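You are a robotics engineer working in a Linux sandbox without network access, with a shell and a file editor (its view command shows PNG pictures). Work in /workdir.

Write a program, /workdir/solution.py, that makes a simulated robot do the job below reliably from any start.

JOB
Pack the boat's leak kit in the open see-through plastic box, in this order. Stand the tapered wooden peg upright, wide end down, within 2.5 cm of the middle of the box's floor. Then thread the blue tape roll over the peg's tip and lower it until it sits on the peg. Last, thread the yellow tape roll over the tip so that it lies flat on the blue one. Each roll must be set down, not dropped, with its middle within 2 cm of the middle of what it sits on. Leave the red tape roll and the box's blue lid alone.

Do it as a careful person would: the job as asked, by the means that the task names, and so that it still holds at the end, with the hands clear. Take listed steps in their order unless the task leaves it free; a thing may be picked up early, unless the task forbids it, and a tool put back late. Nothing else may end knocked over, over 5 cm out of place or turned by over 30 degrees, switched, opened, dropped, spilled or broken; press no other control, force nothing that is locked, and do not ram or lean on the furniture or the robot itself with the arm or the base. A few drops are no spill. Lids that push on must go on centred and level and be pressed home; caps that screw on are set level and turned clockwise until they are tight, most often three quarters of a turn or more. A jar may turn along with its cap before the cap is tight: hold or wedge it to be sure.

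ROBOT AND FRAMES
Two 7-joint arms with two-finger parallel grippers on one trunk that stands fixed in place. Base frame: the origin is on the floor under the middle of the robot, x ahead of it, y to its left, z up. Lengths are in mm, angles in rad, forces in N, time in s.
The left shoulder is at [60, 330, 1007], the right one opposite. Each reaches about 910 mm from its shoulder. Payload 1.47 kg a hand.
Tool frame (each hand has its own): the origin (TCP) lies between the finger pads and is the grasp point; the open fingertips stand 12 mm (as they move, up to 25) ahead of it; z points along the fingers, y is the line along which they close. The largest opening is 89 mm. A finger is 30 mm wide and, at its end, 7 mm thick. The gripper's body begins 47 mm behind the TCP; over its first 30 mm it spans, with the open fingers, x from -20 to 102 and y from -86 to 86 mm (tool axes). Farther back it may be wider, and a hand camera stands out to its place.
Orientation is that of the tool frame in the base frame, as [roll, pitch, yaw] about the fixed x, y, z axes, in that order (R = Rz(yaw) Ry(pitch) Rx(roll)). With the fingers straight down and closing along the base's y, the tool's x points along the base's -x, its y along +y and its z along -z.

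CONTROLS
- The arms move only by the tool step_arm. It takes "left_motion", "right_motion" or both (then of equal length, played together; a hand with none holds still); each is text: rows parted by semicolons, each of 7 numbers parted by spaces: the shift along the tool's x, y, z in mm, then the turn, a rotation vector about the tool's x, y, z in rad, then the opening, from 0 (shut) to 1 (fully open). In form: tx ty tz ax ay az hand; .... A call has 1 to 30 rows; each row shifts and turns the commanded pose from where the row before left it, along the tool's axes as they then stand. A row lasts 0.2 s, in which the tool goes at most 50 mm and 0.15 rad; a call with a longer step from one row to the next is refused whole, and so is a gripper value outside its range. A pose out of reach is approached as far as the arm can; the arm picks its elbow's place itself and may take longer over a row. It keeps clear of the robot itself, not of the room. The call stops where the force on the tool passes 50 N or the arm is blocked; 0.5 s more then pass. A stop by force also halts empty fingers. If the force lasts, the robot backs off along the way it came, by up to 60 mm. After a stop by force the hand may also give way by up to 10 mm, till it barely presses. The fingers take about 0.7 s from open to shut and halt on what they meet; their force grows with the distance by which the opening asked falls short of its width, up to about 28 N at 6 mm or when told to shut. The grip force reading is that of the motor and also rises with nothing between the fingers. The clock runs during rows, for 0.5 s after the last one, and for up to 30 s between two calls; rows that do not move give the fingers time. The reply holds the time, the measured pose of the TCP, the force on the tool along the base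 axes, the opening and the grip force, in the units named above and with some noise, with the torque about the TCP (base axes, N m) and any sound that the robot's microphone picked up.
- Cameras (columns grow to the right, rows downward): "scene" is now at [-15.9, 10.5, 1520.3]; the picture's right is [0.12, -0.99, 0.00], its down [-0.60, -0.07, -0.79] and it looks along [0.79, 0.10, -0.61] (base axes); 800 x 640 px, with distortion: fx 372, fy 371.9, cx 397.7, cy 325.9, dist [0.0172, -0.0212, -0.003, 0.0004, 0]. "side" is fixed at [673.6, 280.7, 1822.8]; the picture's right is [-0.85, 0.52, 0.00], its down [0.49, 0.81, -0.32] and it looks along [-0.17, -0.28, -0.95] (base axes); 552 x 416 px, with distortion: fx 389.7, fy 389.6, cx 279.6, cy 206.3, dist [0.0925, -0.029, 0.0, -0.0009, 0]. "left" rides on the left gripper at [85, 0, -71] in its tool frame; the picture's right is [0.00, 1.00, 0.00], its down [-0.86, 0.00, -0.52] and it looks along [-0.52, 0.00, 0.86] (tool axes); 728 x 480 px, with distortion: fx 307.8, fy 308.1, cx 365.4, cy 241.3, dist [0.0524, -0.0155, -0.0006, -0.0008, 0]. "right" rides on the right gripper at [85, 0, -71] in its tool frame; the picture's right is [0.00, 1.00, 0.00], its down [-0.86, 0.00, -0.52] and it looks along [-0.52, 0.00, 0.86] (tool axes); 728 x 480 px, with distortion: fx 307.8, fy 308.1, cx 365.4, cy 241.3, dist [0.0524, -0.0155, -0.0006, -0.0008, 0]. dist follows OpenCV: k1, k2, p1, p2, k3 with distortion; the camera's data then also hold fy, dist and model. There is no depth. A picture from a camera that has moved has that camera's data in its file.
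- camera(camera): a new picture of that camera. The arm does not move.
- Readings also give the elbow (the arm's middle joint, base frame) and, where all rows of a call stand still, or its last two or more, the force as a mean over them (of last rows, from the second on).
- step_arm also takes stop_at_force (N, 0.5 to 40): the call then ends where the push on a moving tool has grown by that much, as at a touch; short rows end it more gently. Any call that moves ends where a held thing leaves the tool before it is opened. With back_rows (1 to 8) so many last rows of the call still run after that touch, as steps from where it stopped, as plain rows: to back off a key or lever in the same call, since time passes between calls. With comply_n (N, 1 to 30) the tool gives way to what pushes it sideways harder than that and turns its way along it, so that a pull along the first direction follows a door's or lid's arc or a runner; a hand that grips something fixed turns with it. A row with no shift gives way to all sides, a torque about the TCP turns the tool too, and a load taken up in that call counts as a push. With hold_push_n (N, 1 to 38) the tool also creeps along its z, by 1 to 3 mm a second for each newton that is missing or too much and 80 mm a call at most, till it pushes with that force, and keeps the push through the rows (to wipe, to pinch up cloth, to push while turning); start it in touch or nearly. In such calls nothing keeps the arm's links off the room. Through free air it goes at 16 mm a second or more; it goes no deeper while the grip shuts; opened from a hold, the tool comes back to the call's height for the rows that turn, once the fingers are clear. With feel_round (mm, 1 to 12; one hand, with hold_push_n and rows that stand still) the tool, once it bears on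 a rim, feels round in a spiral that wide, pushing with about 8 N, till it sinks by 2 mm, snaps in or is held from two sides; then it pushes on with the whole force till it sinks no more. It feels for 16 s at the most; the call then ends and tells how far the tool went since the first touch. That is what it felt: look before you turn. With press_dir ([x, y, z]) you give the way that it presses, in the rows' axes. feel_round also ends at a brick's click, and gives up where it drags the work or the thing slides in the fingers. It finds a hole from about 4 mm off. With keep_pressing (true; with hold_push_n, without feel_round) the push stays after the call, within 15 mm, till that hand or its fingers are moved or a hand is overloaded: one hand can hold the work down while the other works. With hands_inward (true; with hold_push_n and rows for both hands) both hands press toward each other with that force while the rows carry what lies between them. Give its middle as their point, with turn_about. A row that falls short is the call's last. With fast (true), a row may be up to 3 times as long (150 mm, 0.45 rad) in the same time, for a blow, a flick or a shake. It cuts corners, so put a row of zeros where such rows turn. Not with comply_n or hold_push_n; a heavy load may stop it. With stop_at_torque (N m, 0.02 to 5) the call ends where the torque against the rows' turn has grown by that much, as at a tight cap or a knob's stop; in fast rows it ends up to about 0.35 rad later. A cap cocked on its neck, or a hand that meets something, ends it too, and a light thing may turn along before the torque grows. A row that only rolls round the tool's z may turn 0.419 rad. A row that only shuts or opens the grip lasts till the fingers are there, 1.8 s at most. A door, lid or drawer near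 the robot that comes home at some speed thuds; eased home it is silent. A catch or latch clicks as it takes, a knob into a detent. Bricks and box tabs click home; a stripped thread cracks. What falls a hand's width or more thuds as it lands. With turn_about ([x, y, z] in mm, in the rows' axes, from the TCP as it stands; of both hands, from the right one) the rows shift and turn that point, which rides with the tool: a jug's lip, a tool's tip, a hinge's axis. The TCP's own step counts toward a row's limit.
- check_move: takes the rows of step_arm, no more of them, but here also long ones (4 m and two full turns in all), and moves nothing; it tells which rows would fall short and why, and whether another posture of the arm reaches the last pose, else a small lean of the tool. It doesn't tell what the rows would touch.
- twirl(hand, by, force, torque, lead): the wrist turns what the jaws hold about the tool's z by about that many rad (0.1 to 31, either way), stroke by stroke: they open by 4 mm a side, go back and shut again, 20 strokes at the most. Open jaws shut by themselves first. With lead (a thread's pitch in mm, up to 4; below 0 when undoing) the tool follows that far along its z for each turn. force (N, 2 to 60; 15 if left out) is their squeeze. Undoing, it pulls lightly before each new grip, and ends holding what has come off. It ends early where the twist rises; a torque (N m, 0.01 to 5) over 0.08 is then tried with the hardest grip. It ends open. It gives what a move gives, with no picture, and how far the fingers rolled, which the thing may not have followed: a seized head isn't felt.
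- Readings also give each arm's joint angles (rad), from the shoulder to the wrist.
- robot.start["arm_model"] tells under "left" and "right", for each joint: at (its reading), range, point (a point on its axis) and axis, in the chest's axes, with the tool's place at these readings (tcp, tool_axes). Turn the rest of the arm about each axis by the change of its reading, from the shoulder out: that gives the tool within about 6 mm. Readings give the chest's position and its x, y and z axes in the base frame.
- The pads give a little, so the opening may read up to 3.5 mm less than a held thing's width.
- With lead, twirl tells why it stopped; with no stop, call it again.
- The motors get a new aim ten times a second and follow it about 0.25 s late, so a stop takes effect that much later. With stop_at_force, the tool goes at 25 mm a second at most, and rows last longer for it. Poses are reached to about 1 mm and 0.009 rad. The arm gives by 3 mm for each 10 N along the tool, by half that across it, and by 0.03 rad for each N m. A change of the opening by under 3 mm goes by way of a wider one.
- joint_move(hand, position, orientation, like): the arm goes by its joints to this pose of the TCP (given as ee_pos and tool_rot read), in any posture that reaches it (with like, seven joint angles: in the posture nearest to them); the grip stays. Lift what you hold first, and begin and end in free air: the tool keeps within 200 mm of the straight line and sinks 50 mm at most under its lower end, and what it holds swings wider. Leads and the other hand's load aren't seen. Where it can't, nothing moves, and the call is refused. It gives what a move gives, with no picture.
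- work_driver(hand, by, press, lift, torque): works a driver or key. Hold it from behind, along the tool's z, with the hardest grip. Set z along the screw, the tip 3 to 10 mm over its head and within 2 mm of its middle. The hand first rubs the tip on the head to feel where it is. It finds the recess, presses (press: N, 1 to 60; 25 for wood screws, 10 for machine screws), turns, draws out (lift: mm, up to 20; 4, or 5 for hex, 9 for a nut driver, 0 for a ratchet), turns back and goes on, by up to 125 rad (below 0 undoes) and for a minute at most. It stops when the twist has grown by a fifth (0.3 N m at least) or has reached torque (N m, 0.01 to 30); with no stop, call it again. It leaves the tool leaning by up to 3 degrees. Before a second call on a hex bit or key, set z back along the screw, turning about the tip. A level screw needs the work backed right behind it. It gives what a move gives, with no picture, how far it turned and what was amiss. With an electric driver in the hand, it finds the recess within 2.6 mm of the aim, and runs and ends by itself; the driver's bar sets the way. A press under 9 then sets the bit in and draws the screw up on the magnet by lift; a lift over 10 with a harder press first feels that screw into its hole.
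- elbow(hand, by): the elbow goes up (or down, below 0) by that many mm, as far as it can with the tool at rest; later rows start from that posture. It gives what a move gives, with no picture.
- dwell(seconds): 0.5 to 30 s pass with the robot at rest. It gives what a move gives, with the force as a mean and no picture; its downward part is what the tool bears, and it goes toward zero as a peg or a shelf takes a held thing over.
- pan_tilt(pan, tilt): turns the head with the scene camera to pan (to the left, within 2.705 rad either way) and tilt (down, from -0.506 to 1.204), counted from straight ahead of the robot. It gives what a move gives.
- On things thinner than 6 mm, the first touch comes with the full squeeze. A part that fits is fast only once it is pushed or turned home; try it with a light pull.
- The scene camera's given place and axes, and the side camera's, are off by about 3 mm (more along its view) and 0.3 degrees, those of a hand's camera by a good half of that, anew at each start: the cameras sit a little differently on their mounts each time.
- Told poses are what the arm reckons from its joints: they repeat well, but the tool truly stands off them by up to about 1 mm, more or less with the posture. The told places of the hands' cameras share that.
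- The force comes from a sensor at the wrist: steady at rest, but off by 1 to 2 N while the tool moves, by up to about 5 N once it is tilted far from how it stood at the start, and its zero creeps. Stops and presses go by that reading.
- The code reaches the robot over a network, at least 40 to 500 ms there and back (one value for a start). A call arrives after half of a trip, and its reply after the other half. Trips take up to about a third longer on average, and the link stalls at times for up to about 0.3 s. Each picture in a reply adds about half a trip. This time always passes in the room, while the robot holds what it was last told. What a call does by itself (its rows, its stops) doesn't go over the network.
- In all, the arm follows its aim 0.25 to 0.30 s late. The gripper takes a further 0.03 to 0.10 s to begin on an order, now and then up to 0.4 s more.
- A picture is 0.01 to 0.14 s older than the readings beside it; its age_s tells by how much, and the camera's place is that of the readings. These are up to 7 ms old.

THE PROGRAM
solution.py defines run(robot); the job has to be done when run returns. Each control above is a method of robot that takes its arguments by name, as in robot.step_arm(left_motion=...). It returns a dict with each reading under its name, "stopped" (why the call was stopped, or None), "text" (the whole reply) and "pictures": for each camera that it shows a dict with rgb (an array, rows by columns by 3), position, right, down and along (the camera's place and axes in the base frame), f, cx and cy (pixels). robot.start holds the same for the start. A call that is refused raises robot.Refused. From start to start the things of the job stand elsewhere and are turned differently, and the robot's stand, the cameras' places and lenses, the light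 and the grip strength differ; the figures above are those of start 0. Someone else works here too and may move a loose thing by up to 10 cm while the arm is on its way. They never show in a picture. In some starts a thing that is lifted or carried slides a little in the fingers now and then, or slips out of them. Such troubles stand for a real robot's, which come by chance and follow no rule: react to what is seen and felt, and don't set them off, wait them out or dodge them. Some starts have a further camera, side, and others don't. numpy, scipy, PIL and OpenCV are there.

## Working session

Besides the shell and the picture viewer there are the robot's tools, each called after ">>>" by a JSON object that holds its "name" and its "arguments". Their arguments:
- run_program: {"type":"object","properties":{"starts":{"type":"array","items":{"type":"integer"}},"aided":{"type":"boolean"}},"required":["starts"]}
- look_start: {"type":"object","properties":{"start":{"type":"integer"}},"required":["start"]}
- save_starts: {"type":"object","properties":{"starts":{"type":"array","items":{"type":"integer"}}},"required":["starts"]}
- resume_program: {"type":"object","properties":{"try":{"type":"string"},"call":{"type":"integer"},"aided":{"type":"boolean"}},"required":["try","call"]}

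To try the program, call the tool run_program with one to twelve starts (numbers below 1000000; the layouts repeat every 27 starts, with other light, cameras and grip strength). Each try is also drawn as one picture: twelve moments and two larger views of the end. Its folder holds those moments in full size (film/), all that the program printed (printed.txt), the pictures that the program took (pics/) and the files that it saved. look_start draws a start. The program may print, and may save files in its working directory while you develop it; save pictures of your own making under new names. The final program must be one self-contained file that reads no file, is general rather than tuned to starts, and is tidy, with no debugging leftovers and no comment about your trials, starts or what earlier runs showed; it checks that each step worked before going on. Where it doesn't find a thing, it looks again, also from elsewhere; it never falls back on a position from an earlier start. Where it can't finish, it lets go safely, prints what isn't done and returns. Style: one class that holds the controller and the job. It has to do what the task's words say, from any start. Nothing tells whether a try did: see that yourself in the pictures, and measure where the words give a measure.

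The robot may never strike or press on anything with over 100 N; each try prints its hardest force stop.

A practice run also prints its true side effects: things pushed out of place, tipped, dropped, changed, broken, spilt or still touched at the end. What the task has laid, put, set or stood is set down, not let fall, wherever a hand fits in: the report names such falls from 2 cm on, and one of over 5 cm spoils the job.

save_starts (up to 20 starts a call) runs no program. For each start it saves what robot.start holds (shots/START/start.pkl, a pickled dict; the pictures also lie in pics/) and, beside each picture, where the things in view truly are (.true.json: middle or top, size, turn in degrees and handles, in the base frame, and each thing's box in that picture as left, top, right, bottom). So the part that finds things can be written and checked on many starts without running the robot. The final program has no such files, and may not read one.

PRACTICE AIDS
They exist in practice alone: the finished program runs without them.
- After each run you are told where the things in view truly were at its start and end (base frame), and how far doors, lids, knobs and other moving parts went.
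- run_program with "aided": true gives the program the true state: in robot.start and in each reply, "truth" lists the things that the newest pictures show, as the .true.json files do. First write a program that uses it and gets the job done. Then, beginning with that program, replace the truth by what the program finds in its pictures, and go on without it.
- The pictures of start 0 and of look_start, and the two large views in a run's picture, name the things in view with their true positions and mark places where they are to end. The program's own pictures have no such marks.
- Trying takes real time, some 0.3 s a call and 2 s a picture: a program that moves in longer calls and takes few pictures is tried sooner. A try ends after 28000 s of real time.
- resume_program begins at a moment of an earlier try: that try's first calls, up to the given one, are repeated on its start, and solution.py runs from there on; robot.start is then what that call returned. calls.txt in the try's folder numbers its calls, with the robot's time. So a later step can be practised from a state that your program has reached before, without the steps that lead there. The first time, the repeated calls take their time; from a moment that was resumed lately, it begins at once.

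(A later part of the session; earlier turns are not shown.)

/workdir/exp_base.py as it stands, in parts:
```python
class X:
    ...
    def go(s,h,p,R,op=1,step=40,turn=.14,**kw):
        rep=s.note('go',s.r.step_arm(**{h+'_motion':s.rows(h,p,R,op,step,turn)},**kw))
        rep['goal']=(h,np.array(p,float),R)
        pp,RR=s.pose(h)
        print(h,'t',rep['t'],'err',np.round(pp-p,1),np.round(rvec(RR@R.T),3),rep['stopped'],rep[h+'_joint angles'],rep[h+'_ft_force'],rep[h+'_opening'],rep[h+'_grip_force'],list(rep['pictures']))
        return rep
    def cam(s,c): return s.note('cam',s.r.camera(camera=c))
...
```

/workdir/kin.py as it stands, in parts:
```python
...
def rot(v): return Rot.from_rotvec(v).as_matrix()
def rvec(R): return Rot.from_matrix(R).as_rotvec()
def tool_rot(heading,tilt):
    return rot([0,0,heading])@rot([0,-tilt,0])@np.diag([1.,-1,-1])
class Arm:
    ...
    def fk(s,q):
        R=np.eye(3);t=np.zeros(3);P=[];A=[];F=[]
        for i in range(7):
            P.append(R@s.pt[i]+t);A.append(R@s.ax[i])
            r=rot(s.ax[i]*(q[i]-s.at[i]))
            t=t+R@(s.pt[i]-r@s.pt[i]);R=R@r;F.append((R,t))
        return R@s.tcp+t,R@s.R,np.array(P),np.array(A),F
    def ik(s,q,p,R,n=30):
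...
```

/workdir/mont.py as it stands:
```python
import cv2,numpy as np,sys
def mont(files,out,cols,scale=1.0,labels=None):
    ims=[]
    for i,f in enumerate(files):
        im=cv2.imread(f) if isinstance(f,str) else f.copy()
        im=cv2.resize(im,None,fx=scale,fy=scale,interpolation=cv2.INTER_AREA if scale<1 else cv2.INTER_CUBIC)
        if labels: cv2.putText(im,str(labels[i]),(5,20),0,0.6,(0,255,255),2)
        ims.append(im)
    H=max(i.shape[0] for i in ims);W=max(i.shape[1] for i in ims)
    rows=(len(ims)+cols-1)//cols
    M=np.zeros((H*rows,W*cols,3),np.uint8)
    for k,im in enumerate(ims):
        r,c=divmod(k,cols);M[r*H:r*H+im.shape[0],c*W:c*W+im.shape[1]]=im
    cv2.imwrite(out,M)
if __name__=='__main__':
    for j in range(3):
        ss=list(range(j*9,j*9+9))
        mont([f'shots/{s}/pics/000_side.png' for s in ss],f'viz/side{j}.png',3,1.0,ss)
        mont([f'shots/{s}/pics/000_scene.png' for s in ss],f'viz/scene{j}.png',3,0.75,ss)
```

```bash
cd /workdir; ls runs/003_start0 runs/003_start0/pics | head -100 | tr '\n' ' '; cut -c1-420 runs/003_start0/printed.txt | head -60
```

```text
runs/003_start0: calls.txt film film.png log.pkl pics printed.txt solution.py  runs/003_start0/pics: 000_left.json 000_left.png 000_right.json 000_right.png 000_scene.json 000_scene.png 000_side.json 000_side.png 007_scene.json 007_scene.png 009_left.json 009_left.png 012_right.json 012_right.png 013_scene.json 013_scene.png 015_right.json 015_right.png 017_right.json 017_right.png 019_scene.json 019_scene.png 020_side.json 020_side.png 023_left.json 023_left.png 027_left.json 027_left.png 028_scene.json 028_scene.png 029_side.json 029_side.png 031_left.json 031_left.png 032_scene.json 032_scene.png 033_side.json 033_side.png 035_left.json 035_left.png 036_scene.json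 036_scene.png 037_right.json 037_right.png 039_left.json 039_left.png 040_scene.json 040_scene.png 042_left.json 042_left.png 043_right.json 043_right.png 045_left.json 045_left.png 050_left.json 050_left.png 052_left.json 052_left.png 055_left.json 055_left.png 057_left.json 057_left.png left t 2.8 err [0.7 0.5 0.2] [-0.003 -0.001  0.   ] None [0.679, -0.649, -0.365, 1.869, -0.225, 1.88, -1.431] [-0.2, -0.1, 0.3] 88.9 0.0 []
left t 5.8 err [-0.2 -0.8 -0.2] [ 0.003  0.002 -0.002] None [0.304, -0.438, -0.344, 1.751, -0.15, 1.805, -0.394] [0.1, 0.1, -0.2] 88.9 0.1 []
t: 5.8
left_ee_pos: [379.8, 399.2, 1199.8]
left_tool_rot: [-3.14, 0.003, -0.351]
left_ft_force: [0.1, 0.1, -0.2]
left_wrist_torque: [-0.01, 0.01, 0.0]
left_opening: 88.9
left_grip_force: 0.1
left_joint angles: [0.304, -0.438, -0.344, 1.751, -0.15, 1.805, -0.394]
left_elbow: [-10.9, 371.0, 1292.9]
right_ee_pos: [381.0, -90.7, 1131.2]
right_tool_rot: [3.142, 0.0, 3.141]
right_ft_force: [0.1, 0.0, 0.1]
right_wrist_torque: [-0.01, 0.01, -0.01]
right_opening: 88.9
right_grip_force: 0.0
right_joint angles: [0.775, -0.243, -0.112, 1.822, -0.028, 1.56, -2.475]
right_elbow: [49.9, -347.9, 1304.0]
left joints allow a turn about the tool's z of: [3.84, -3.665]
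chest position: [0.0, 0.1, 1007.0]
chest axes: [[1.0, 0.0, 0.0], [0.0, 1.0, 0.0], [0.0, 0.0, 1.0]]
head pan, tilt: [0.122, 0.653]
right t 8.8 err [ 0.   0.1 -0.1] [ 0.003 -0.003 -0.   ] None [0.421, -0.616, -0.082, 2.058, -0.045, 1.695, -1.398] [0.1, 0.1, 0.1] 88.9 0.0 []
right t 12.2 err [-0.5 -0.1  0.3] [ 0.001  0.003 -0.007] None [-0.087, -0.62, -0.101, 2.056, -0.059, 1.705, -0.346] [-0.2, -0.1, 0.3] 88.9 0.1 []
taken
left t 15.4 err [0.6 0.4 0.2] [-0.001  0.003  0.002] None [0.271, -0.853, -0.298, 2.707, -0.113, 0.234, -0.133] [-0.1, -0.2, 0.7] 88.9 0.0 []
right t 18.7 err [-0.3  0.2  0.6] [-0.003  0.007  0.002] None [0.154, -0.932, 0.058, 2.756, 0.314, 0.288, -0.3] [-1.6, 0.7, -0.5] 88.9 0.0 []
right t 22.1 err [-0.1  0.1  0.1] [ 0.001 -0.003  0.002] None [-0.393, -0.49, 0.969, 2.47, 0.251, -0.033, 0.218] [-0.8, 0.6, -0.2] 88.9 0.1 []
right t 24.5 err [-0.2  0.8 -0.1] [ 0.005 -0.005 -0.002] None [-0.288, -0.344, 0.616, 2.426, 0.239, 0.222, -0.003] [-1.2, 0.6, -0.6] 88.9 0.2 []
{'stopped': None, 'text': 'every row is in reach', 'every row is in reach': '', 'truth': [{'name': 'softwood bung', 'centre': [644.0, 46.0, 947.0], 'size': [40.0, 40.0, 75.0], 'yaw': 79.0, 'tilt': 0, 'foot_top_z': [910.0, 985.0]}, {'name': 'blue box', 'top': [627.0, -185.0, 914.0], 'size': [126.0, 86.0], 'yaw': 93.0}, {'name': 'insulating tape roll', 'centre': [700.0, 214.0, 919.0], 'size': [54.0, 54.0, 18.0], 'yaw':
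left t 30.1 err [-0.2  0.9  1.1] [ 0.002 -0.007  0.002] None [1.6, -1.26, -1.436, 2.651, -0.323, -0.068, -0.977] [1.1, -0.7, 2.1] 88.9 0.1 []
right t 33.1 err [-0.4  0.2  0. ] [-0.005 -0.003 -0.001] None [-0.281, -0.323, 0.618, 1.92, 0.182, 1.487, 0.12] [-0.1, -0.2, -0.2] 88.9 0.1 []
left t 35.7 err [ 0.8 -0.8 -0.5] [ 0.    -0.     0.001] None [1.588, -1.71, -1.346, 2.588, -0.257, 0.581, -1.131] [0.3, -1.1, 2.6] 88.9 0.1 []
right t 40.6 err [-0.5  0.   0.2] [-0.     0.002  0.007] None [-0.047, -0.281, 0.429, 1.92, 0.115, 1.48, -1.222] [-0.2, 0.1, 0.1] 88.9 0.0 []
right t 45.9 err [ 0.2 -0.4  0.5] [-0.     0.005 -0.005] None [-0.298, -0.319, 0.628, 1.911, 0.187, 1.497, 0.295] [-0.3, -0.3, 0.1] 44.5 0.1 []
right t 51.1 err [-0.3 -0.4  0.2] [ 0.002 -0.002 -0.   ] None [-0.628, -0.44, 0.852, 1.913, 0.328, 1.531, 1.731] [-0.4, -0.3, -0.1] 44.5 0.1 []
right t 54.2 err [0.2 0.  0. ] [-0.001 -0.002  0.003] None [-0.63, -0.436, 0.859, 1.909, 0.323, 1.529, 1.735] [-0.4, -0.2, -0.1] 0.0 21.3 []
right t 57.2 err [0.2 0.1 0. ] [-0.002 -0.002 -0.003] None [-0.63, -0.436, 0.859, 1.909, 0.323, 1.529, 1.74] [-0.2, -0.2, 0.1] 88.9 0.0 []
right t 61.5 err [-0.4  0.  -0.3] [0.004 0.001 0.003] None [-0.239, -0.618, -0.01, 2.061, -0.003, 1.7, -0.426] [-0.1, 0.0, 0.0] 88.9 0.0 []
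left t 64.2 err [-0.8 -0.1  0.4] [-0.001 -0.001 -0.004] None [2.093, -1.225, -1.721, 2.82, -0.094, -1.414, -1.189] [0.1, 0.0, 2.1] 88.9 0.0 []
left t 67.2 err [ 0.   0.5 -1. ] [0.001 0.006 0.003] None [1.691, -1.583, -1.459, 1.895, -0.328, 0.826, -1.241] [0.8, -0.5, 2.4] 88.9 0.1 []
left t 71.6 err [-0.9  0.4 -0.4] [ 0.001  0.002 -0.003] None [2.047, -0.089, -2.044, 2.03, -0.25, 0.206, 0.183] [0.1, 0.4, 0.8] 88.9 0.0 []
left t 74.8 err [1.2 0.9 1. ] [ 0.003 -0.008  0.006] None [2.517, -0.258, -2.375, 2.058, -0.761, 0.138, 0.595] [0.1, 0.3, 1.1] 88.9 0.0 []
```

View /workdir/runs/003_start0/film.png

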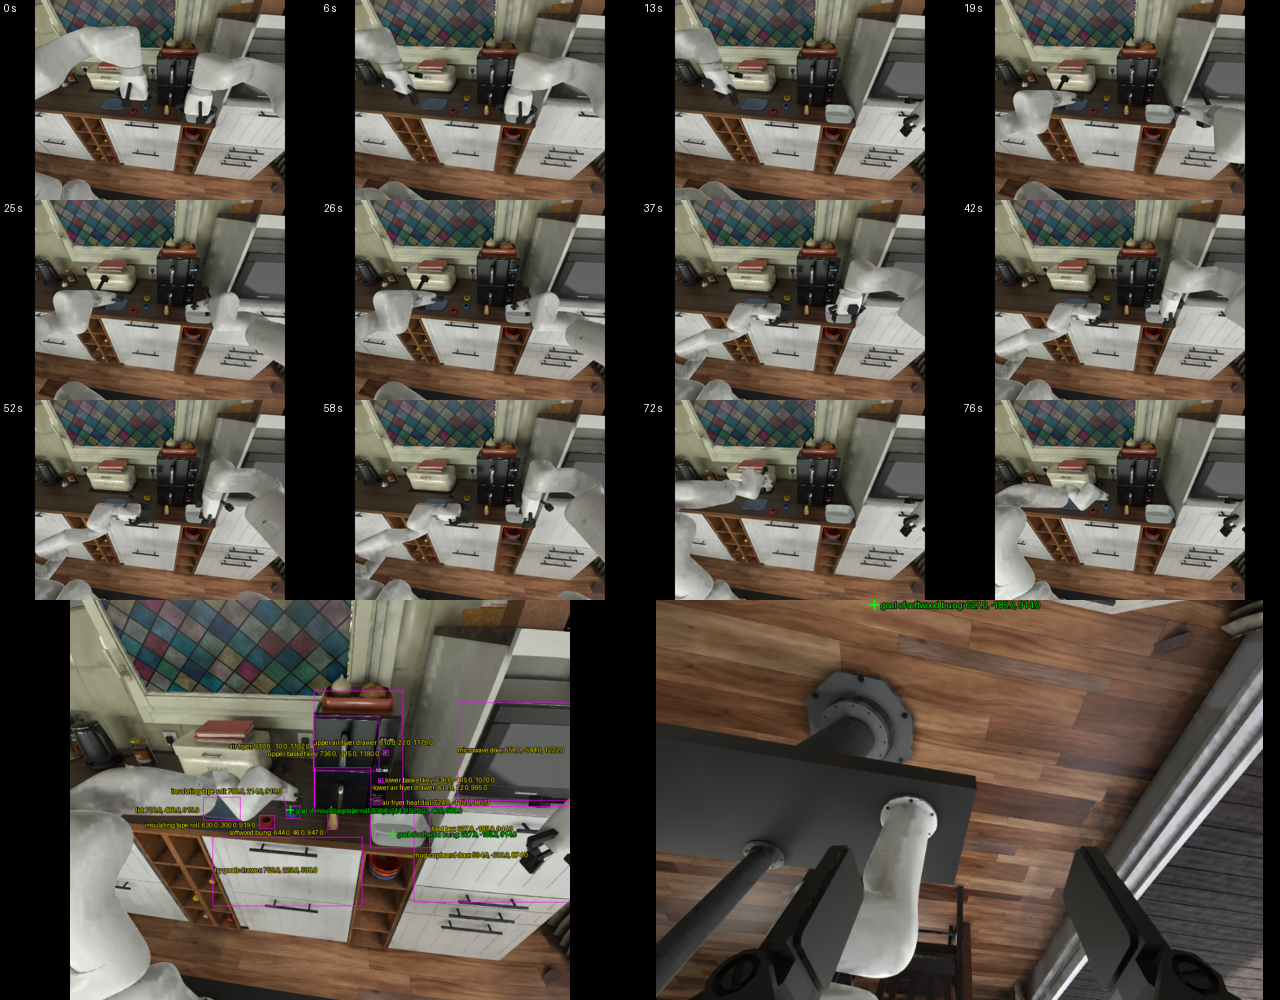

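```bash
cd /workdir; python3 -c "
from mont import *
p='runs/003_start0/pics/'
f=['009_left','015_right','017_right','023_left','050_left','057_left']
mont([p+x+'.png' for x in f],'viz/a.png',2,1,f)
f=['027_left','031_left','039_left','042_left']
mont([p+x+'.png' for x in f],'viz/b.png',2,1,f)
"
python3 -c "
from kin import *
np.set_printoptions(precision=2,suppress=True)
L=pickle.load(open('runs/003_start0/log.pkl','rb'))
st=L[0][1]; arms={h:Arm(st,h) for h in('left','right')}
last=st
for n,r in L[1:]:
    if n!='go': continue
    h,p,R=r['goal']; a=arms[h]; q=np.array(last[h+'_joint angles']); p0,R0=a.fk(q)[:2]; w=rvec(R0.T@R)
    for i in range(1,21):
        q,e=a.ik(q,p0+(p-p0)*i/20,R0@rot(w*i/20))
    qq=np.array(r[h+'_joint angles'])
    print(h,q-qq,a.fk(q)[2][3]-r[h+'_elbow'],a.fk(qq)[0]-r[h+'_ee_pos'])
    last=r
T={}
for n,r in L:
    for t in r.get('truth',[]): T[t['name'],tuple(t.get('centre',[]))]=t
for t in T.values(): print(t)
print([ (k) for k in L[6][1]], L[5][1].keys())
"
```

```text
left [ 0.02 -0.   -0.01 -0.   -0.01  0.    0.01] [ 1.84  3.75 -0.69] [-0.24  0.04 -0.28]
left [-0. -0. -0.  0.  0. -0. -0.] [ 0.19 -0.07  0.38] [-0.12  0.74  0.14]
right [ 0.  0. -0. -0. -0.  0.  0.] [1.53 0.32 0.75] [-0.46  0.1   0.12]
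right [-0.   -0.    0.    0.    0.   -0.   -0.01] [-0.17  0.5  -0.31] [0.43 0.16 0.42]
left [-0.01 -0.    0.01  0.    0.02 -0.01 -0.01] [-1.12 -0.74 -0.16] [ 0.21 -0.16 -1.  ]
right [ 0.   -0.    0.    0.01  0.01 -0.01 -0.01] [-0.04 -0.28 -0.3 ] [-0.06  0.1  -0.19]
right [ 0.   -0.    0.   -0.    0.01  0.01 -0.01] [ 0.47 -0.09 -0.34] [ 0.01 -0.01 -0.08]
right [-0.01 -0.    0.01 -0.    0.01  0.01 -0.01] [ 0.27  1.26 -0.17] [ 0.28 -0.17  0.16]
left [ 0.  0. -0. -0.  0. -0.  0.] [1.38 0.07 0.44] [0.09 0.31 0.09]
right [ 0.02  0.01 -0.01 -0.   -0.    0.    0.  ] [ 1.21 -1.95  0.95] [ 0.08  0.51 -0.12]
left [-0. -0.  0.  0.  0.  0.  0.] [-0.34  0.1  -0.29] [ 0.2   0.41 -0.12]
right [-0.03 -0.    0.02  0.    0.01 -0.    0.  ] [-1.16  2.69 -0.78] [ 0.37 -0.49 -0.08]
right [ 0.02  0.   -0.02  0.01 -0.01 -0.01  0.  ] [-0.86 -2.14 -0.31] [0.01 0.21 0.32]
right [ 0.04  0.02 -0.02 -0.   -0.02 -0.01  0.02] [ 2.84 -6.59  2.  ] [-0.44 -0.3  -0.28]
right [-0.  0. -0.  0.  0.  0.  0.] [-0.33 -0.42 -0.03] [ 0.    0.4  -0.13]
right [-0.  0. -0.  0.  0.  0. -0.] [-0.33 -0.46 -0.02] [ 0.    0.3  -0.13]
right [-0.  0.  0. -0. -0. -0.  0.] [-0.29  0.29  0.13] [0.01 0.35 0.16]
left [ 0.   -0.01  0.01 -0.    0.01  0.   -0.02] [ 0.61  1.37 -3.3 ] [-0.11  0.62 -0.04]
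left [ 0.    0.   -0.   -0.    0.01 -0.   -0.01] [ 0.38 -0.1   1.45] [-0.52 -0.01 -0.43]
left [ 0.01 -0.   -0.01 -0.01 -0.02  0.    0.02] [ 1.2   0.88 -0.59] [-0.27  0.13 -0.93]
left [-0.02 -0.    0.02  0.    0.02  0.01 -0.02] [ 0.39  0.71 -0.42] [-0.21 -0.52 -0.3 ]
{'name': 'softwood bung', 'centre': [644.0, 46.0, 947.0], 'size': [40.0, 40.0, 75.0], 'yaw': 79.0, 'tilt': 0, 'foot_top_z': [910.0, 985.0]}
{'name': 'blue box', 'top': [627.0, -185.0, 914.0], 'size': [126.0, 86.0], 'yaw': 93.0}
{'name': 'insulating tape roll', 'centre': [700.0, 214.0, 919.0], 'size': [54.0, 54.0, 18.0], 'yaw': 77.0, 'tilt': 0, 'foot_top_z': [910.0, 928.0]}
{'name': 'insulating tape roll', 'centre': [807.0, 229.0, 919.0], 'size': [54.0, 54.0, 18.0], 'yaw': -2.0, 'tilt': 0, 'foot_top_z': [910.0, 928.0]}
{'name': 'food box', 'centre': [627.0, -185.0, 944.0], 'size': [187.0, 128.0, 67.0], 'yaw': 93.0, 'tilt': 0, 'foot_top_z': [910.0, 977.0]}
{'name': 'upper basket key', 'centre': [736.0, -115.0, 1180.0], 'handles': [[733.0, -115.0, 1180.0]], 'moves': 'slides', 'axis': [1.0, 0.0, 0.0], 'now': -0.0, 'shut_open': [0.0, 3.0]}
{'name': 'lower basket key', 'centre': [736.0, -115.0, 1070.0], 'handles': [[733.0, -115.0, 1070.0]], 'moves': 'slides', 'axis': [1.0, 0.0, 0.0], 'now': -0.0, 'shut_open': [0.0, 3.0]}
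{'name': 'air fryer heat dial', 'centre': [724.0, -115.0, 985.0], 'handles': [[721.0, -115.0, 985.0]], 'moves': 'turns', 'axis': [1.0, 0.0, 0.0], 'pivot': [740.0, -115.0, 985.0], 'now': 140.0, 'shut_open': [0.0, 210.0]}
{'name': 'insulating tape roll', 'centre': [630.0, 300.0, 919.0], 'size': [54.0, 54.0, 18.0], 'yaw': -90.0, 'tilt': 0, 'foot_top_z': [910.0, 928.0]}
{'name': 'upper air fryer drawer', 'centre': [810.0, 22.0, 1179.0], 'handles': [[691.0, 25.0, 1186.0]], 'moves': 'slides', 'axis': [-1.0, 0.0, 0.0], 'now': 0.0, 'shut_open': [0.0, 220.0]}
{'name': 'lid', 'centre': [700.0, 480.0, 915.0], 'size': [199.0, 136.0, 10.0], 'yaw': -90.0, 'tilt': 0, 'foot_top_z': [910.0, 919.0]}
{'name': 'microwave door', 'centre': [658.0, -544.0, 1222.0], 'handles': [[606.0, -704.0, 1222.0]], 'moves': 'turns', 'axis': [0.0, 0.0, -1.0], 'pivot': [644.0, -357.0, 1216.0], 'now': 0.0, 'shut_open': [0.0, 100.0]}
{'name': 'mug cupboard door', 'centre': [594.0, -600.0, 874.0], 'handles': [[550.0, -600.0, 1038.0]], 'moves': 'turns', 'axis': [0.0, 0.0, 1.0], 'pivot': [587.0, -897.0, 677.0], 'now': 0.0, 'shut_open': [0.0, 100.0]}
{'name': 'lower air fryer drawer', 'centre': [810.0, 22.0, 995.0], 'handles': [[691.0, 25.0, 1002.0]], 'moves': 'slides', 'axis': [-1.0, 0.0, 0.0], 'now': 0.0, 'shut_open': [0.0, 220.0]}
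{'name': 'air fryer', 'centre': [917.0, -10.0, 1102.0], 'size': [280.0, 352.0, 385.0], 'yaw': -90.0, 'tilt': 0, 'foot_top_z': [910.0, 1295.0]}
{'name': 'potato', 'centre': [863.0, -60.0, 1327.0], 'size': [91.0, 65.0, 53.0], 'yaw': -60.0, 'tilt': 0, 'foot_top_z': [1301.0, 1354.0]}
{'name': 'terracotta dish', 'centre': [903.0, -10.0, 1312.0], 'size': [240.0, 200.0, 35.0], 'yaw': -90.0, 'tilt': 0, 'foot_top_z': [1295.0, 1330.0]}
{'name': 'bowl', 'centre': [670.0, -185.0, 703.0], 'size': [140.0, 140.0, 52.0], 'yaw': -108.0, 'tilt': 0, 'foot_top_z': [677.0, 729.0]}
{'name': 'bowl', 'centre': [670.0, -185.0, 681.0], 'size': [140.0, 140.0, 52.0], 'yaw': -94.0, 'tilt': 0, 'foot_top_z': [656.0, 707.0]}
{'name': 'flat cheese box', 'centre': [1010.0, 580.0, 1134.0], 'size': [230.0, 160.0, 29.0], 'yaw': -85.0, 'tilt': 0, 'foot_top_z': [1120.0, 1149.0]}
{'name': 'flat cheese box', 'centre': [1010.0, 590.0, 1105.0], 'size': [230.0, 160.0, 29.0], 'yaw': -90.0, 'tilt': 0, 'foot_top_z': [1091.0, 1120.0]}
{'name': 'bread bin lid', 'centre': [995.0, 610.0, 1066.0], 'size': [408.0, 268.0, 50.0], 'yaw': -90.0, 'tilt': 0, 'foot_top_z': [1041.0, 1091.0]}
{'name': 'onion', 'centre': [943.0, 50.0, 1340.0], 'size': [74.0, 74.0, 78.0], 'yaw': -90.0, 'tilt': 0, 'foot_top_z': [1301.0, 1379.0]}
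{'name': 'bread bin', 'centre': [1010.0, 610.0, 978.0], 'size': [400.0, 230.0, 125.0], 'yaw': -90.0, 'tilt': 0, 'foot_top_z': [916.0, 1041.0]}
{'name': 'dry goods drawer', 'centre': [769.0, 223.0, 598.0], 'handles': [[550.0, 223.0, 842.0]], 'moves': 'slides', 'axis': [-1.0, 0.0, 0.0], 'now': 0.0, 'shut_open': [0.0, 450.0]}
['stopped', 'text', 't', 'left_ee_pos', 'left_tool_rot', 'left_ft_force', 'left_wrist_torque', 'left_opening', 'left_grip_force', 'left_joint angles', 'left_elbow', 'right_ee_pos', 'right_tool_rot', 'right_ft_force', 'right_wrist_torque', 'right_opening', 'right_grip_force', 'right_joint angles', 'right_elbow', "left joints allow a turn about the tool's z of", 'chest position', 'chest axes', 'head pan, tilt', 'truth', 'pictures', 'goal'] dict_keys(['stopped', 'text', 'taken', 'truth', 'pictures'])
```

View /workdir/viz/a.png

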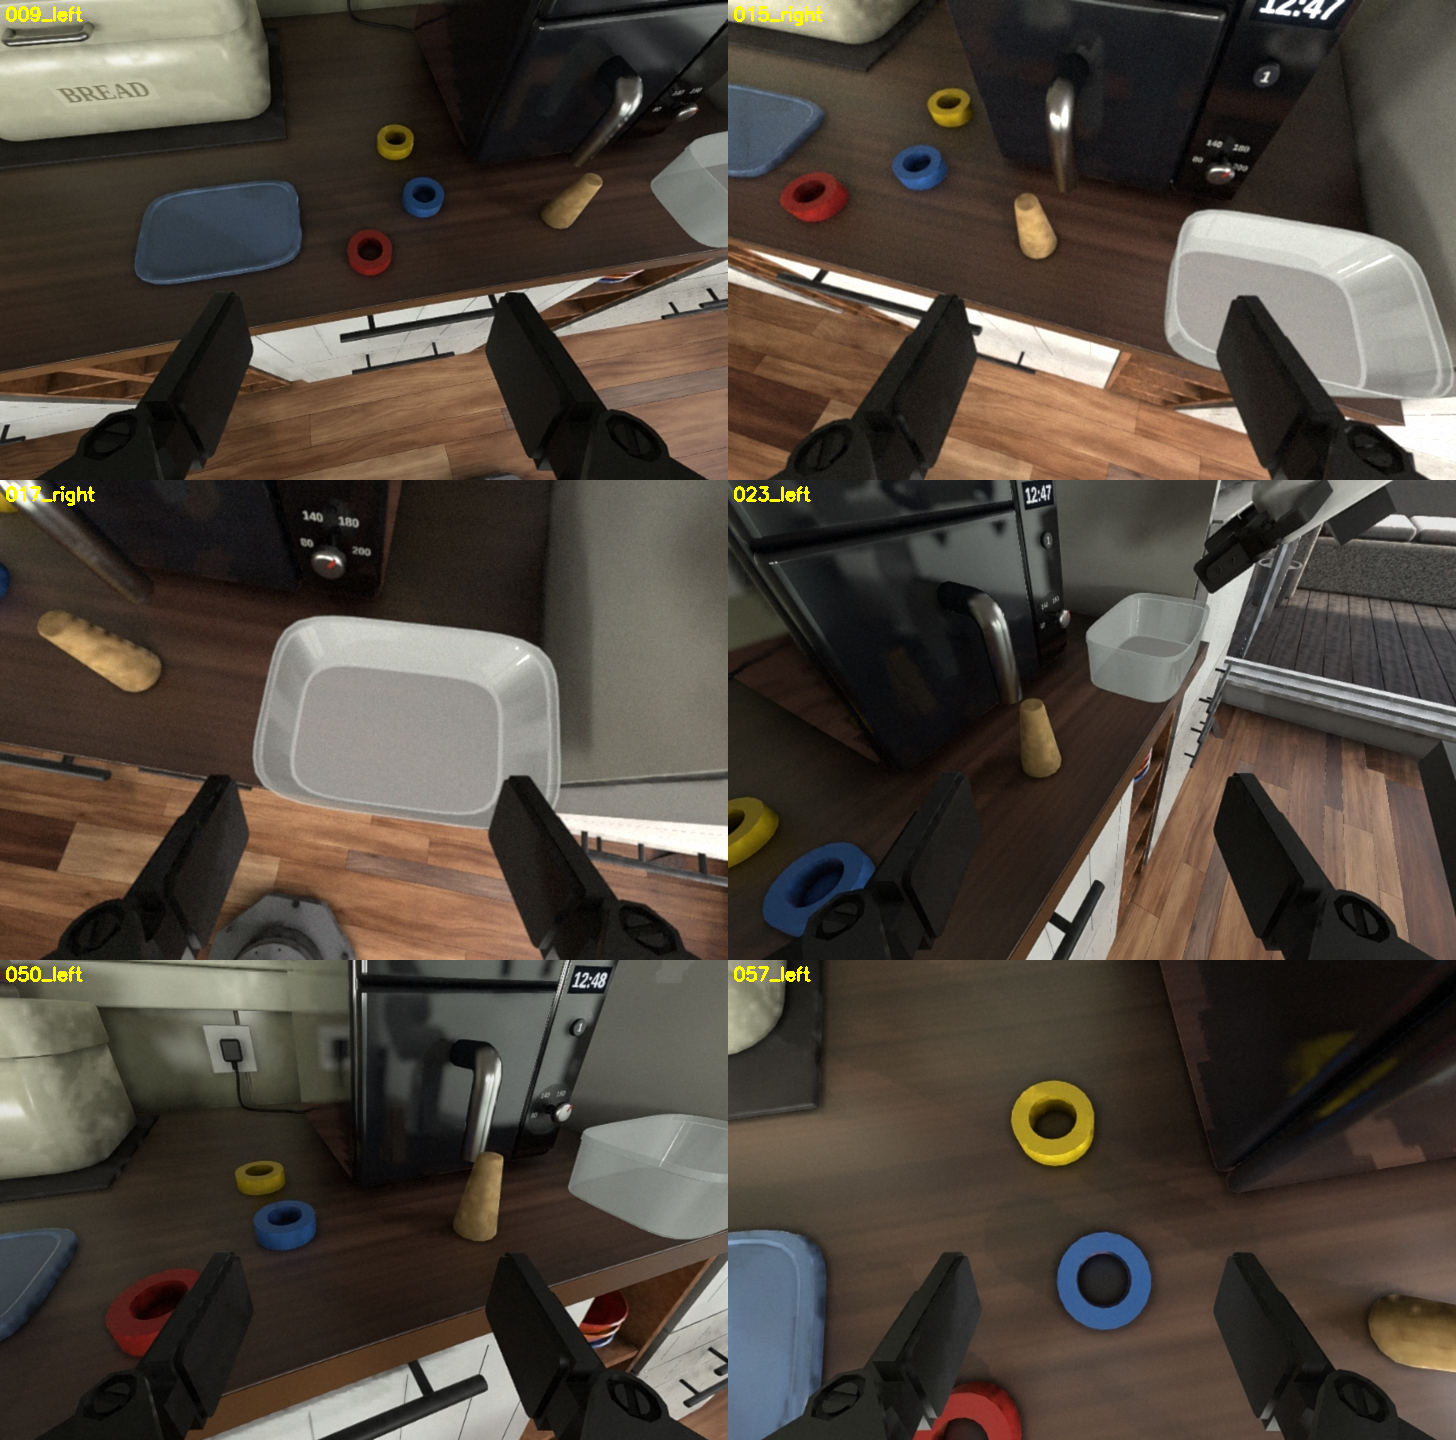

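View /workdir/viz/b.png

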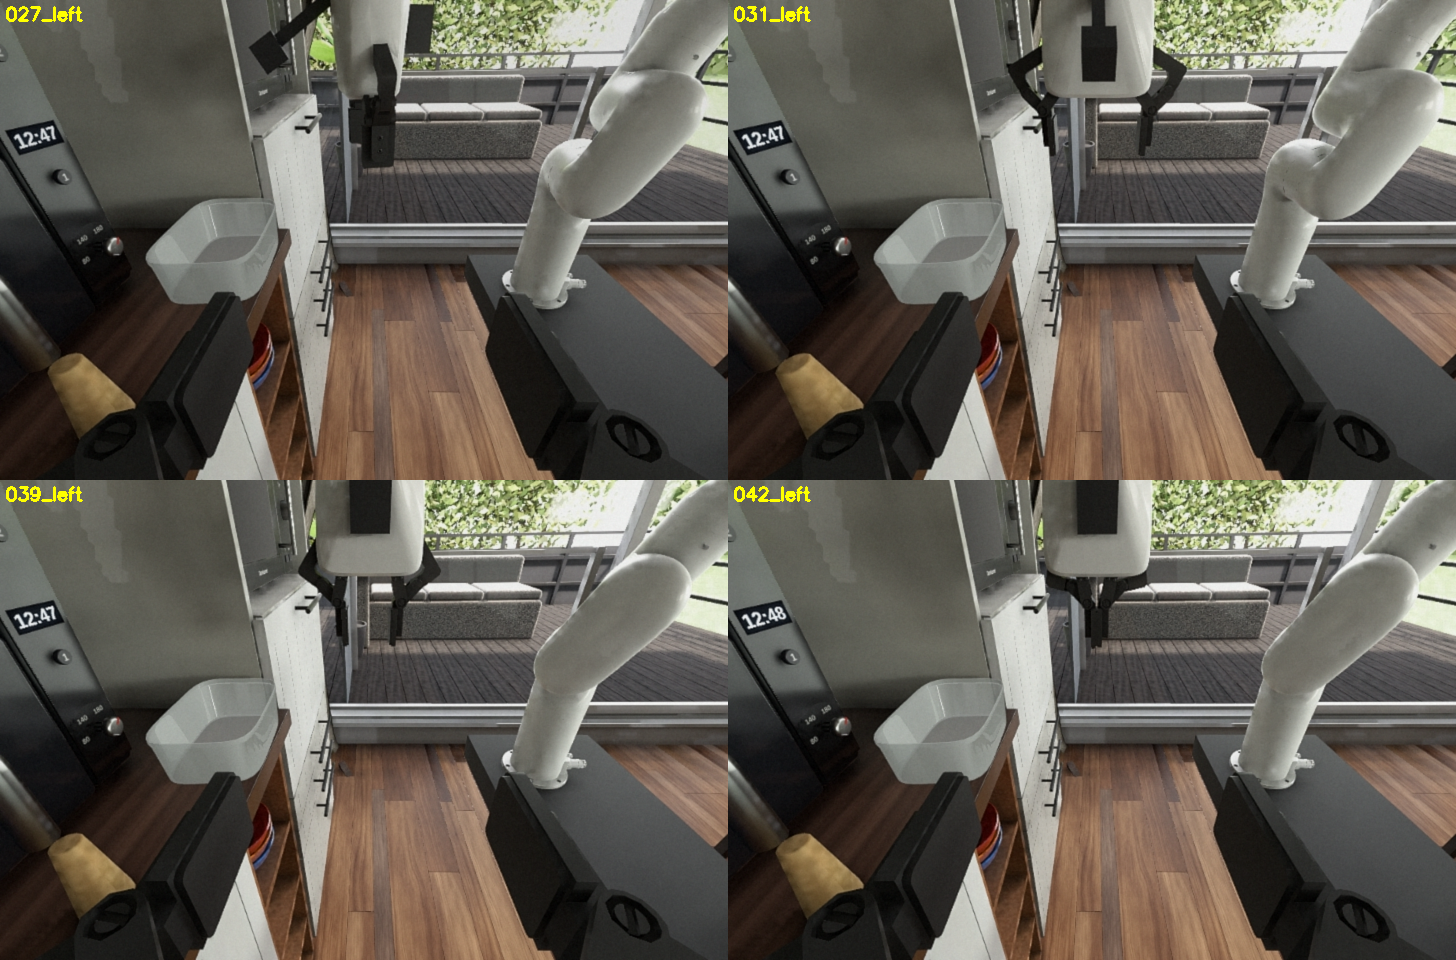

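```bash
cd /workdir; cat > e2.py <<'E'
def main(x,robot):
    x.go('left',[330,330,1200],tool_rot(-100*D,0))
    x.go('right',[400,-130,950],tool_rot(100*D,0))
    x.go('left',[400,150,1130],tool_rot(-90*D,100*D)); 
    for hd,op in((90,1),(45,1),(0,1),(-45,1),(-90,1),(-90,.6),(-90,.3)):
        x.go('right',[400,-130,950],tool_rot(hd*D,0),op); x.cam('left')
        if hd in(90,0): x.cam('scene'); x.cam('side')
    x.go('left',[400,250,1130],tool_rot(-90*D,0)); x.go('left',[400,130,950],tool_rot(0*D,0))
    x.go('right',[400,-250,1130],tool_rot(0*D,0)); x.go('right',[400,-150,1130],tool_rot(70*D,30*D)); x.go('right',[400,-100,1130],tool_rot(90*D,100*D)); x.cam('right'); x.cam('scene'); x.cam('side')
    x.go('right',[400,-150,1130],tool_rot(70*D,30*D)); x.go('right',[330,-400,1150],tool_rot(10*D,0))
    x.go('left',[450,300,1150],tool_rot(0*D,20*D))
    x.go('left',[620,330,1150],tool_rot(-70*D,100*D)); x.cam('left')
    x.go('left',[660,230,1000],tool_rot(-80*D,85*D)); x.cam('left')
    x.go('left',[560,300,1250],tool_rot(-20*D,90*D)); x.cam('left')
    x.go('left',[520,30,1050],tool_rot(-10*D,85*D)); x.cam('left')
    x.go('left',[500,-50,1200],tool_rot(-40*D,75*D)); x.cam('left'); x.cam('scene'); x.cam('side')
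E
cat kin.py exp_base.py e2.py > solution.py; sed -i "s/^        print(h,'t'.*/        rep['stopped'] and print(rep['stopped'])/" solution.py
```

```text
(no output)
```

>>> {"name": "run_program", "arguments": {"starts": [27], "aided": true}}

```text
start 27: the program ran to its end; ended at 59 s after 44 calls; force stops 0; side effects: none; picture: runs/004_start27/film.png
truly, at the start (base frame, mm): softwood bung middle [644.0, 46.0, 947.0], turned 79.0 degrees; blue box top [627.0, -185.0, 914.0], turned 93.0 degrees; insulating tape roll middle [700.0, 214.0, 919.0], turned 77.0 degrees; insulating tape roll middle [807.0, 229.0, 919.0], turned -2.0 degrees; upper basket key middle [736.0, -115.0, 1180.0], slid to -0.0 (shut 0.0, open 3.0); food box middle [627.0, -185.0, 944.0], turned 93.0 degrees; lower basket key middle [736.0, -115.0, 1070.0], slid to -0.0 (shut 0.0, open 3.0); insulating tape roll middle [630.0, 300.0, 919.0], turned -90.0 degrees; air fryer heat dial middle [724.0, -115.0, 985.0], turned to 140.0 degrees (shut 0.0, open 210.0); upper air fryer drawer middle [810.0, 22.0, 1179.0], slid to 0.0 (shut 0.0, open 220.0)
truly, at the end (base frame, mm): softwood bung middle [644.0, 46.0, 947.0], turned 79.0 degrees; blue box top [627.0, -185.0, 914.0], turned 93.0 degrees; insulating tape roll middle [700.0, 214.0, 919.0], turned 77.0 degrees; insulating tape roll middle [807.0, 229.0, 919.0], turned -2.0 degrees; upper basket key middle [736.0, -115.0, 1180.0], slid to -0.0 (shut 0.0, open 3.0); lower basket key middle [736.0, -115.0, 1070.0], slid to -0.0 (shut 0.0, open 3.0); air fryer heat dial middle [724.0, -115.0, 985.0], turned to 140.0 degrees (shut 0.0, open 210.0); upper air fryer drawer middle [810.0, 22.0, 1179.0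], slid to 0.0 (shut 0.0, open 220.0); food box middle [627.0, -185.0, 944.0], turned 93.0 degrees; microwave door middle [658.0, -544.0, 1222.0], turned to 0.0 degrees (shut 0.0, open 100.0); lower air fryer drawer middle [810.0, 22.0, 995.0], slid to 0.0 (shut 0.0, open 220.0); potato middle [863.0, -60.0, 1327.0], turned -60.0 degrees; terracotta dish middle [903.0, -10.0, 1312.0], turned -90.0 degrees; mug cupboard door middle [594.0, -600.0, 874.0], turned to 0.0 degrees (shut 0.0, open 100.0); air fryer middle [917.0, -10.0, 1102.0], turned -90.0 degrees
truly, parts that move: upper basket key slides from 0 (shut) to 3 (open) mm: -0 at the start, -0 to -0 on the way, -0 at the end; lower basket key slides from 0 (shut) to 3 (open) mm: -0 at the start, -0 to -0 on the way, -0 at the end; air fryer heat dial turns from 0 (shut) to 210 (open) degrees: 140 at the start, 140 to 140 on the way, 140 at the end; upper air fryer drawer slides from 0 (shut) to 220 (open) mm: 0 at the start, 0 to 0 on the way, 0 at the end; lower air fryer drawer slides from 0 (shut) to 220 (open) mm: 0 at the start, 0 to 0 on the way, 0 at the end; microwave door turns from 0 (shut) to 100 (open) degrees: 0 at the start, 0 to 0 on the way, 0 at the end; mug cupboard door turns from 0 (shut) to 100 (open) degrees: 0 at the start, 0 to 0 on the way, 0 at the end; dry goods drawer slides from 0 (shut) to 450 (open) mm: 0 at the start, 0 to 0 on the way, 0 at the end
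```

```bash
cd /workdir; cat > cam.py <<'E'
import cv2,numpy as np
def project(pic,P):
    d=np.asarray(P,float)-pic['position']
    z=np.maximum(d@pic['along'],1e-3);x=d@pic['right']/z;y=d@pic['down']/z
    k1,k2,p1,p2,k3=pic['dist'];r2=np.minimum(x*x+y*y,3);g=1+r2*(k1+r2*(k2+r2*k3))
    return np.stack([pic['cx']+pic['f']*(x*g+2*p1*x*y+p2*(r2+2*x*x)),pic['cy']+pic['fy']*(y*g+p1*(r2+2*y*y)+2*p2*x*y)],-1)
def rect(pic,o,u,v,ur,vr,sc=2,grid=20,gamma=1.0):
    a=np.arange(ur[0],ur[1],np.sign(ur[1]-ur[0])/sc);b=np.arange(vr[0],vr[1],np.sign(vr[1]-vr[0])/sc)
    P=np.array(o)+a[None,:,None]*np.array(u)+b[:,None,None]*np.array(v)
    m=project(pic,P).astype(np.float32)
    im=cv2.remap(pic['rgb'][...,::-1].copy(),m[...,0],m[...,1],cv2.INTER_CUBIC)
    im=(255*(im/255.)**gamma).astype(np.uint8)
    ov=im.copy()
    for g in range(-2000,2000,grid):
        if min(ur)<=g<=max(ur):
            c=int(abs(g-ur[0])*sc);cv2.line(ov,(c,0),(c,9999),(0,255,255),1)
        if min(vr)<=g<=max(vr):
            c=int(abs(g-vr[0])*sc);cv2.line(ov,(0,c),(9999,c),(0,255,255),1)
    im=cv2.addWeighted(im,.78,ov,.22,0)
    for g in range(-2000,2000,grid):
        if min(ur)<=g<=max(ur): cv2.putText(im,str(g),(int(abs(g-ur[0])*sc)-10,10),0,.35,(0,0,255))
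        if min(vr)<=g<=max(vr): cv2.putText(im,str(g),(0,int(abs(g-vr[0])*sc)+3),0,.35,(0,0,255))
    return im
def pics(L):
    out=[];last=L[0][1]
    for n,r in L:
        if 'left_ee_pos' in r:last=r
        for c,p in r['pictures'].items(): out.append((c,p,last))
    return out
E
python3 -c "
from kin import *;from cam import *;from mont import *
L=pickle.load(open('runs/004_start27/log.pkl','rb'));P=pics(L)
print([(i,c) for i,(c,p,l) in enumerate(P)])
ims=[]
for i,ax in((8,0),(4,1),(12,1),(13,1)):
    c,p,l=P[i];o=np.array(l['right_ee_pos']);R=Rot.from_euler('xyz',l['right_tool_rot']).as_matrix()
    ims.append(rect(p,o,R[:,ax],R[:,2],(-130,130) if ax==0 else (-110,110),(-340,40),2,gamma=.7))
cv2.imwrite('viz/a.png',np.hstack(ims))
"
```

```text
[(0, 'scene'), (1, 'right'), (2, 'left'), (3, 'side'), (4, 'left'), (5, 'scene'), (6, 'side'), (7, 'left'), (8, 'left'), (9, 'scene'), (10, 'side'), (11, 'left'), (12, 'left'), (13, 'left'), (14, 'left'), (15, 'right'), (16, 'scene'), (17, 'side'), (18, 'left'), (19, 'left'), (20, 'left'), (21, 'left'), (22, 'left'), (23, 'scene'), (24, 'side')]
```

View /workdir/viz/a.png

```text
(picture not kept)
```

```bash
cd /workdir; ls . runs; python3 -c "
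from kin import *;from cam import *;from mont import *
L=pickle.load(open('runs/004_start27/log.pkl','rb'));P=pics(L)
L0=pickle.load(open('runs/003_start0/log.pkl','rb'));P0=pics(L0)
a=rect(P[18][1],[0,25,0],[1,0,0],[0,0,1],(860,540),(1330,880),1.8,gamma=.55)
b=rect(P[19][1],[0,25,0],[1,0,0],[0,0,1],(860,540),(1330,880),1.8,gamma=.55)
c=rect(P[21][1],[741,0,0],[0,1,0],[0,0,1],(180,-200),(1330,880),1.8,gamma=.55)
cv2.imwrite('viz/a.png',np.hstack([a,b,c]))
sc=[p for c,p,l in P0 if c=='scene'][1]
cv2.imwrite('viz/b.png',cv2.resize(sc['rgb'][...,::-1],None,fx=1.7,fy=1.7,interpolation=cv2.INTER_CUBIC))
"
```

```text
.:
cam.py
e1.py
e2.py
exp_base.py
kin.py
mont.py
pics
runs
shots
solution.py
start0
tab.py
viz

runs:
003_start0
004_start27
```

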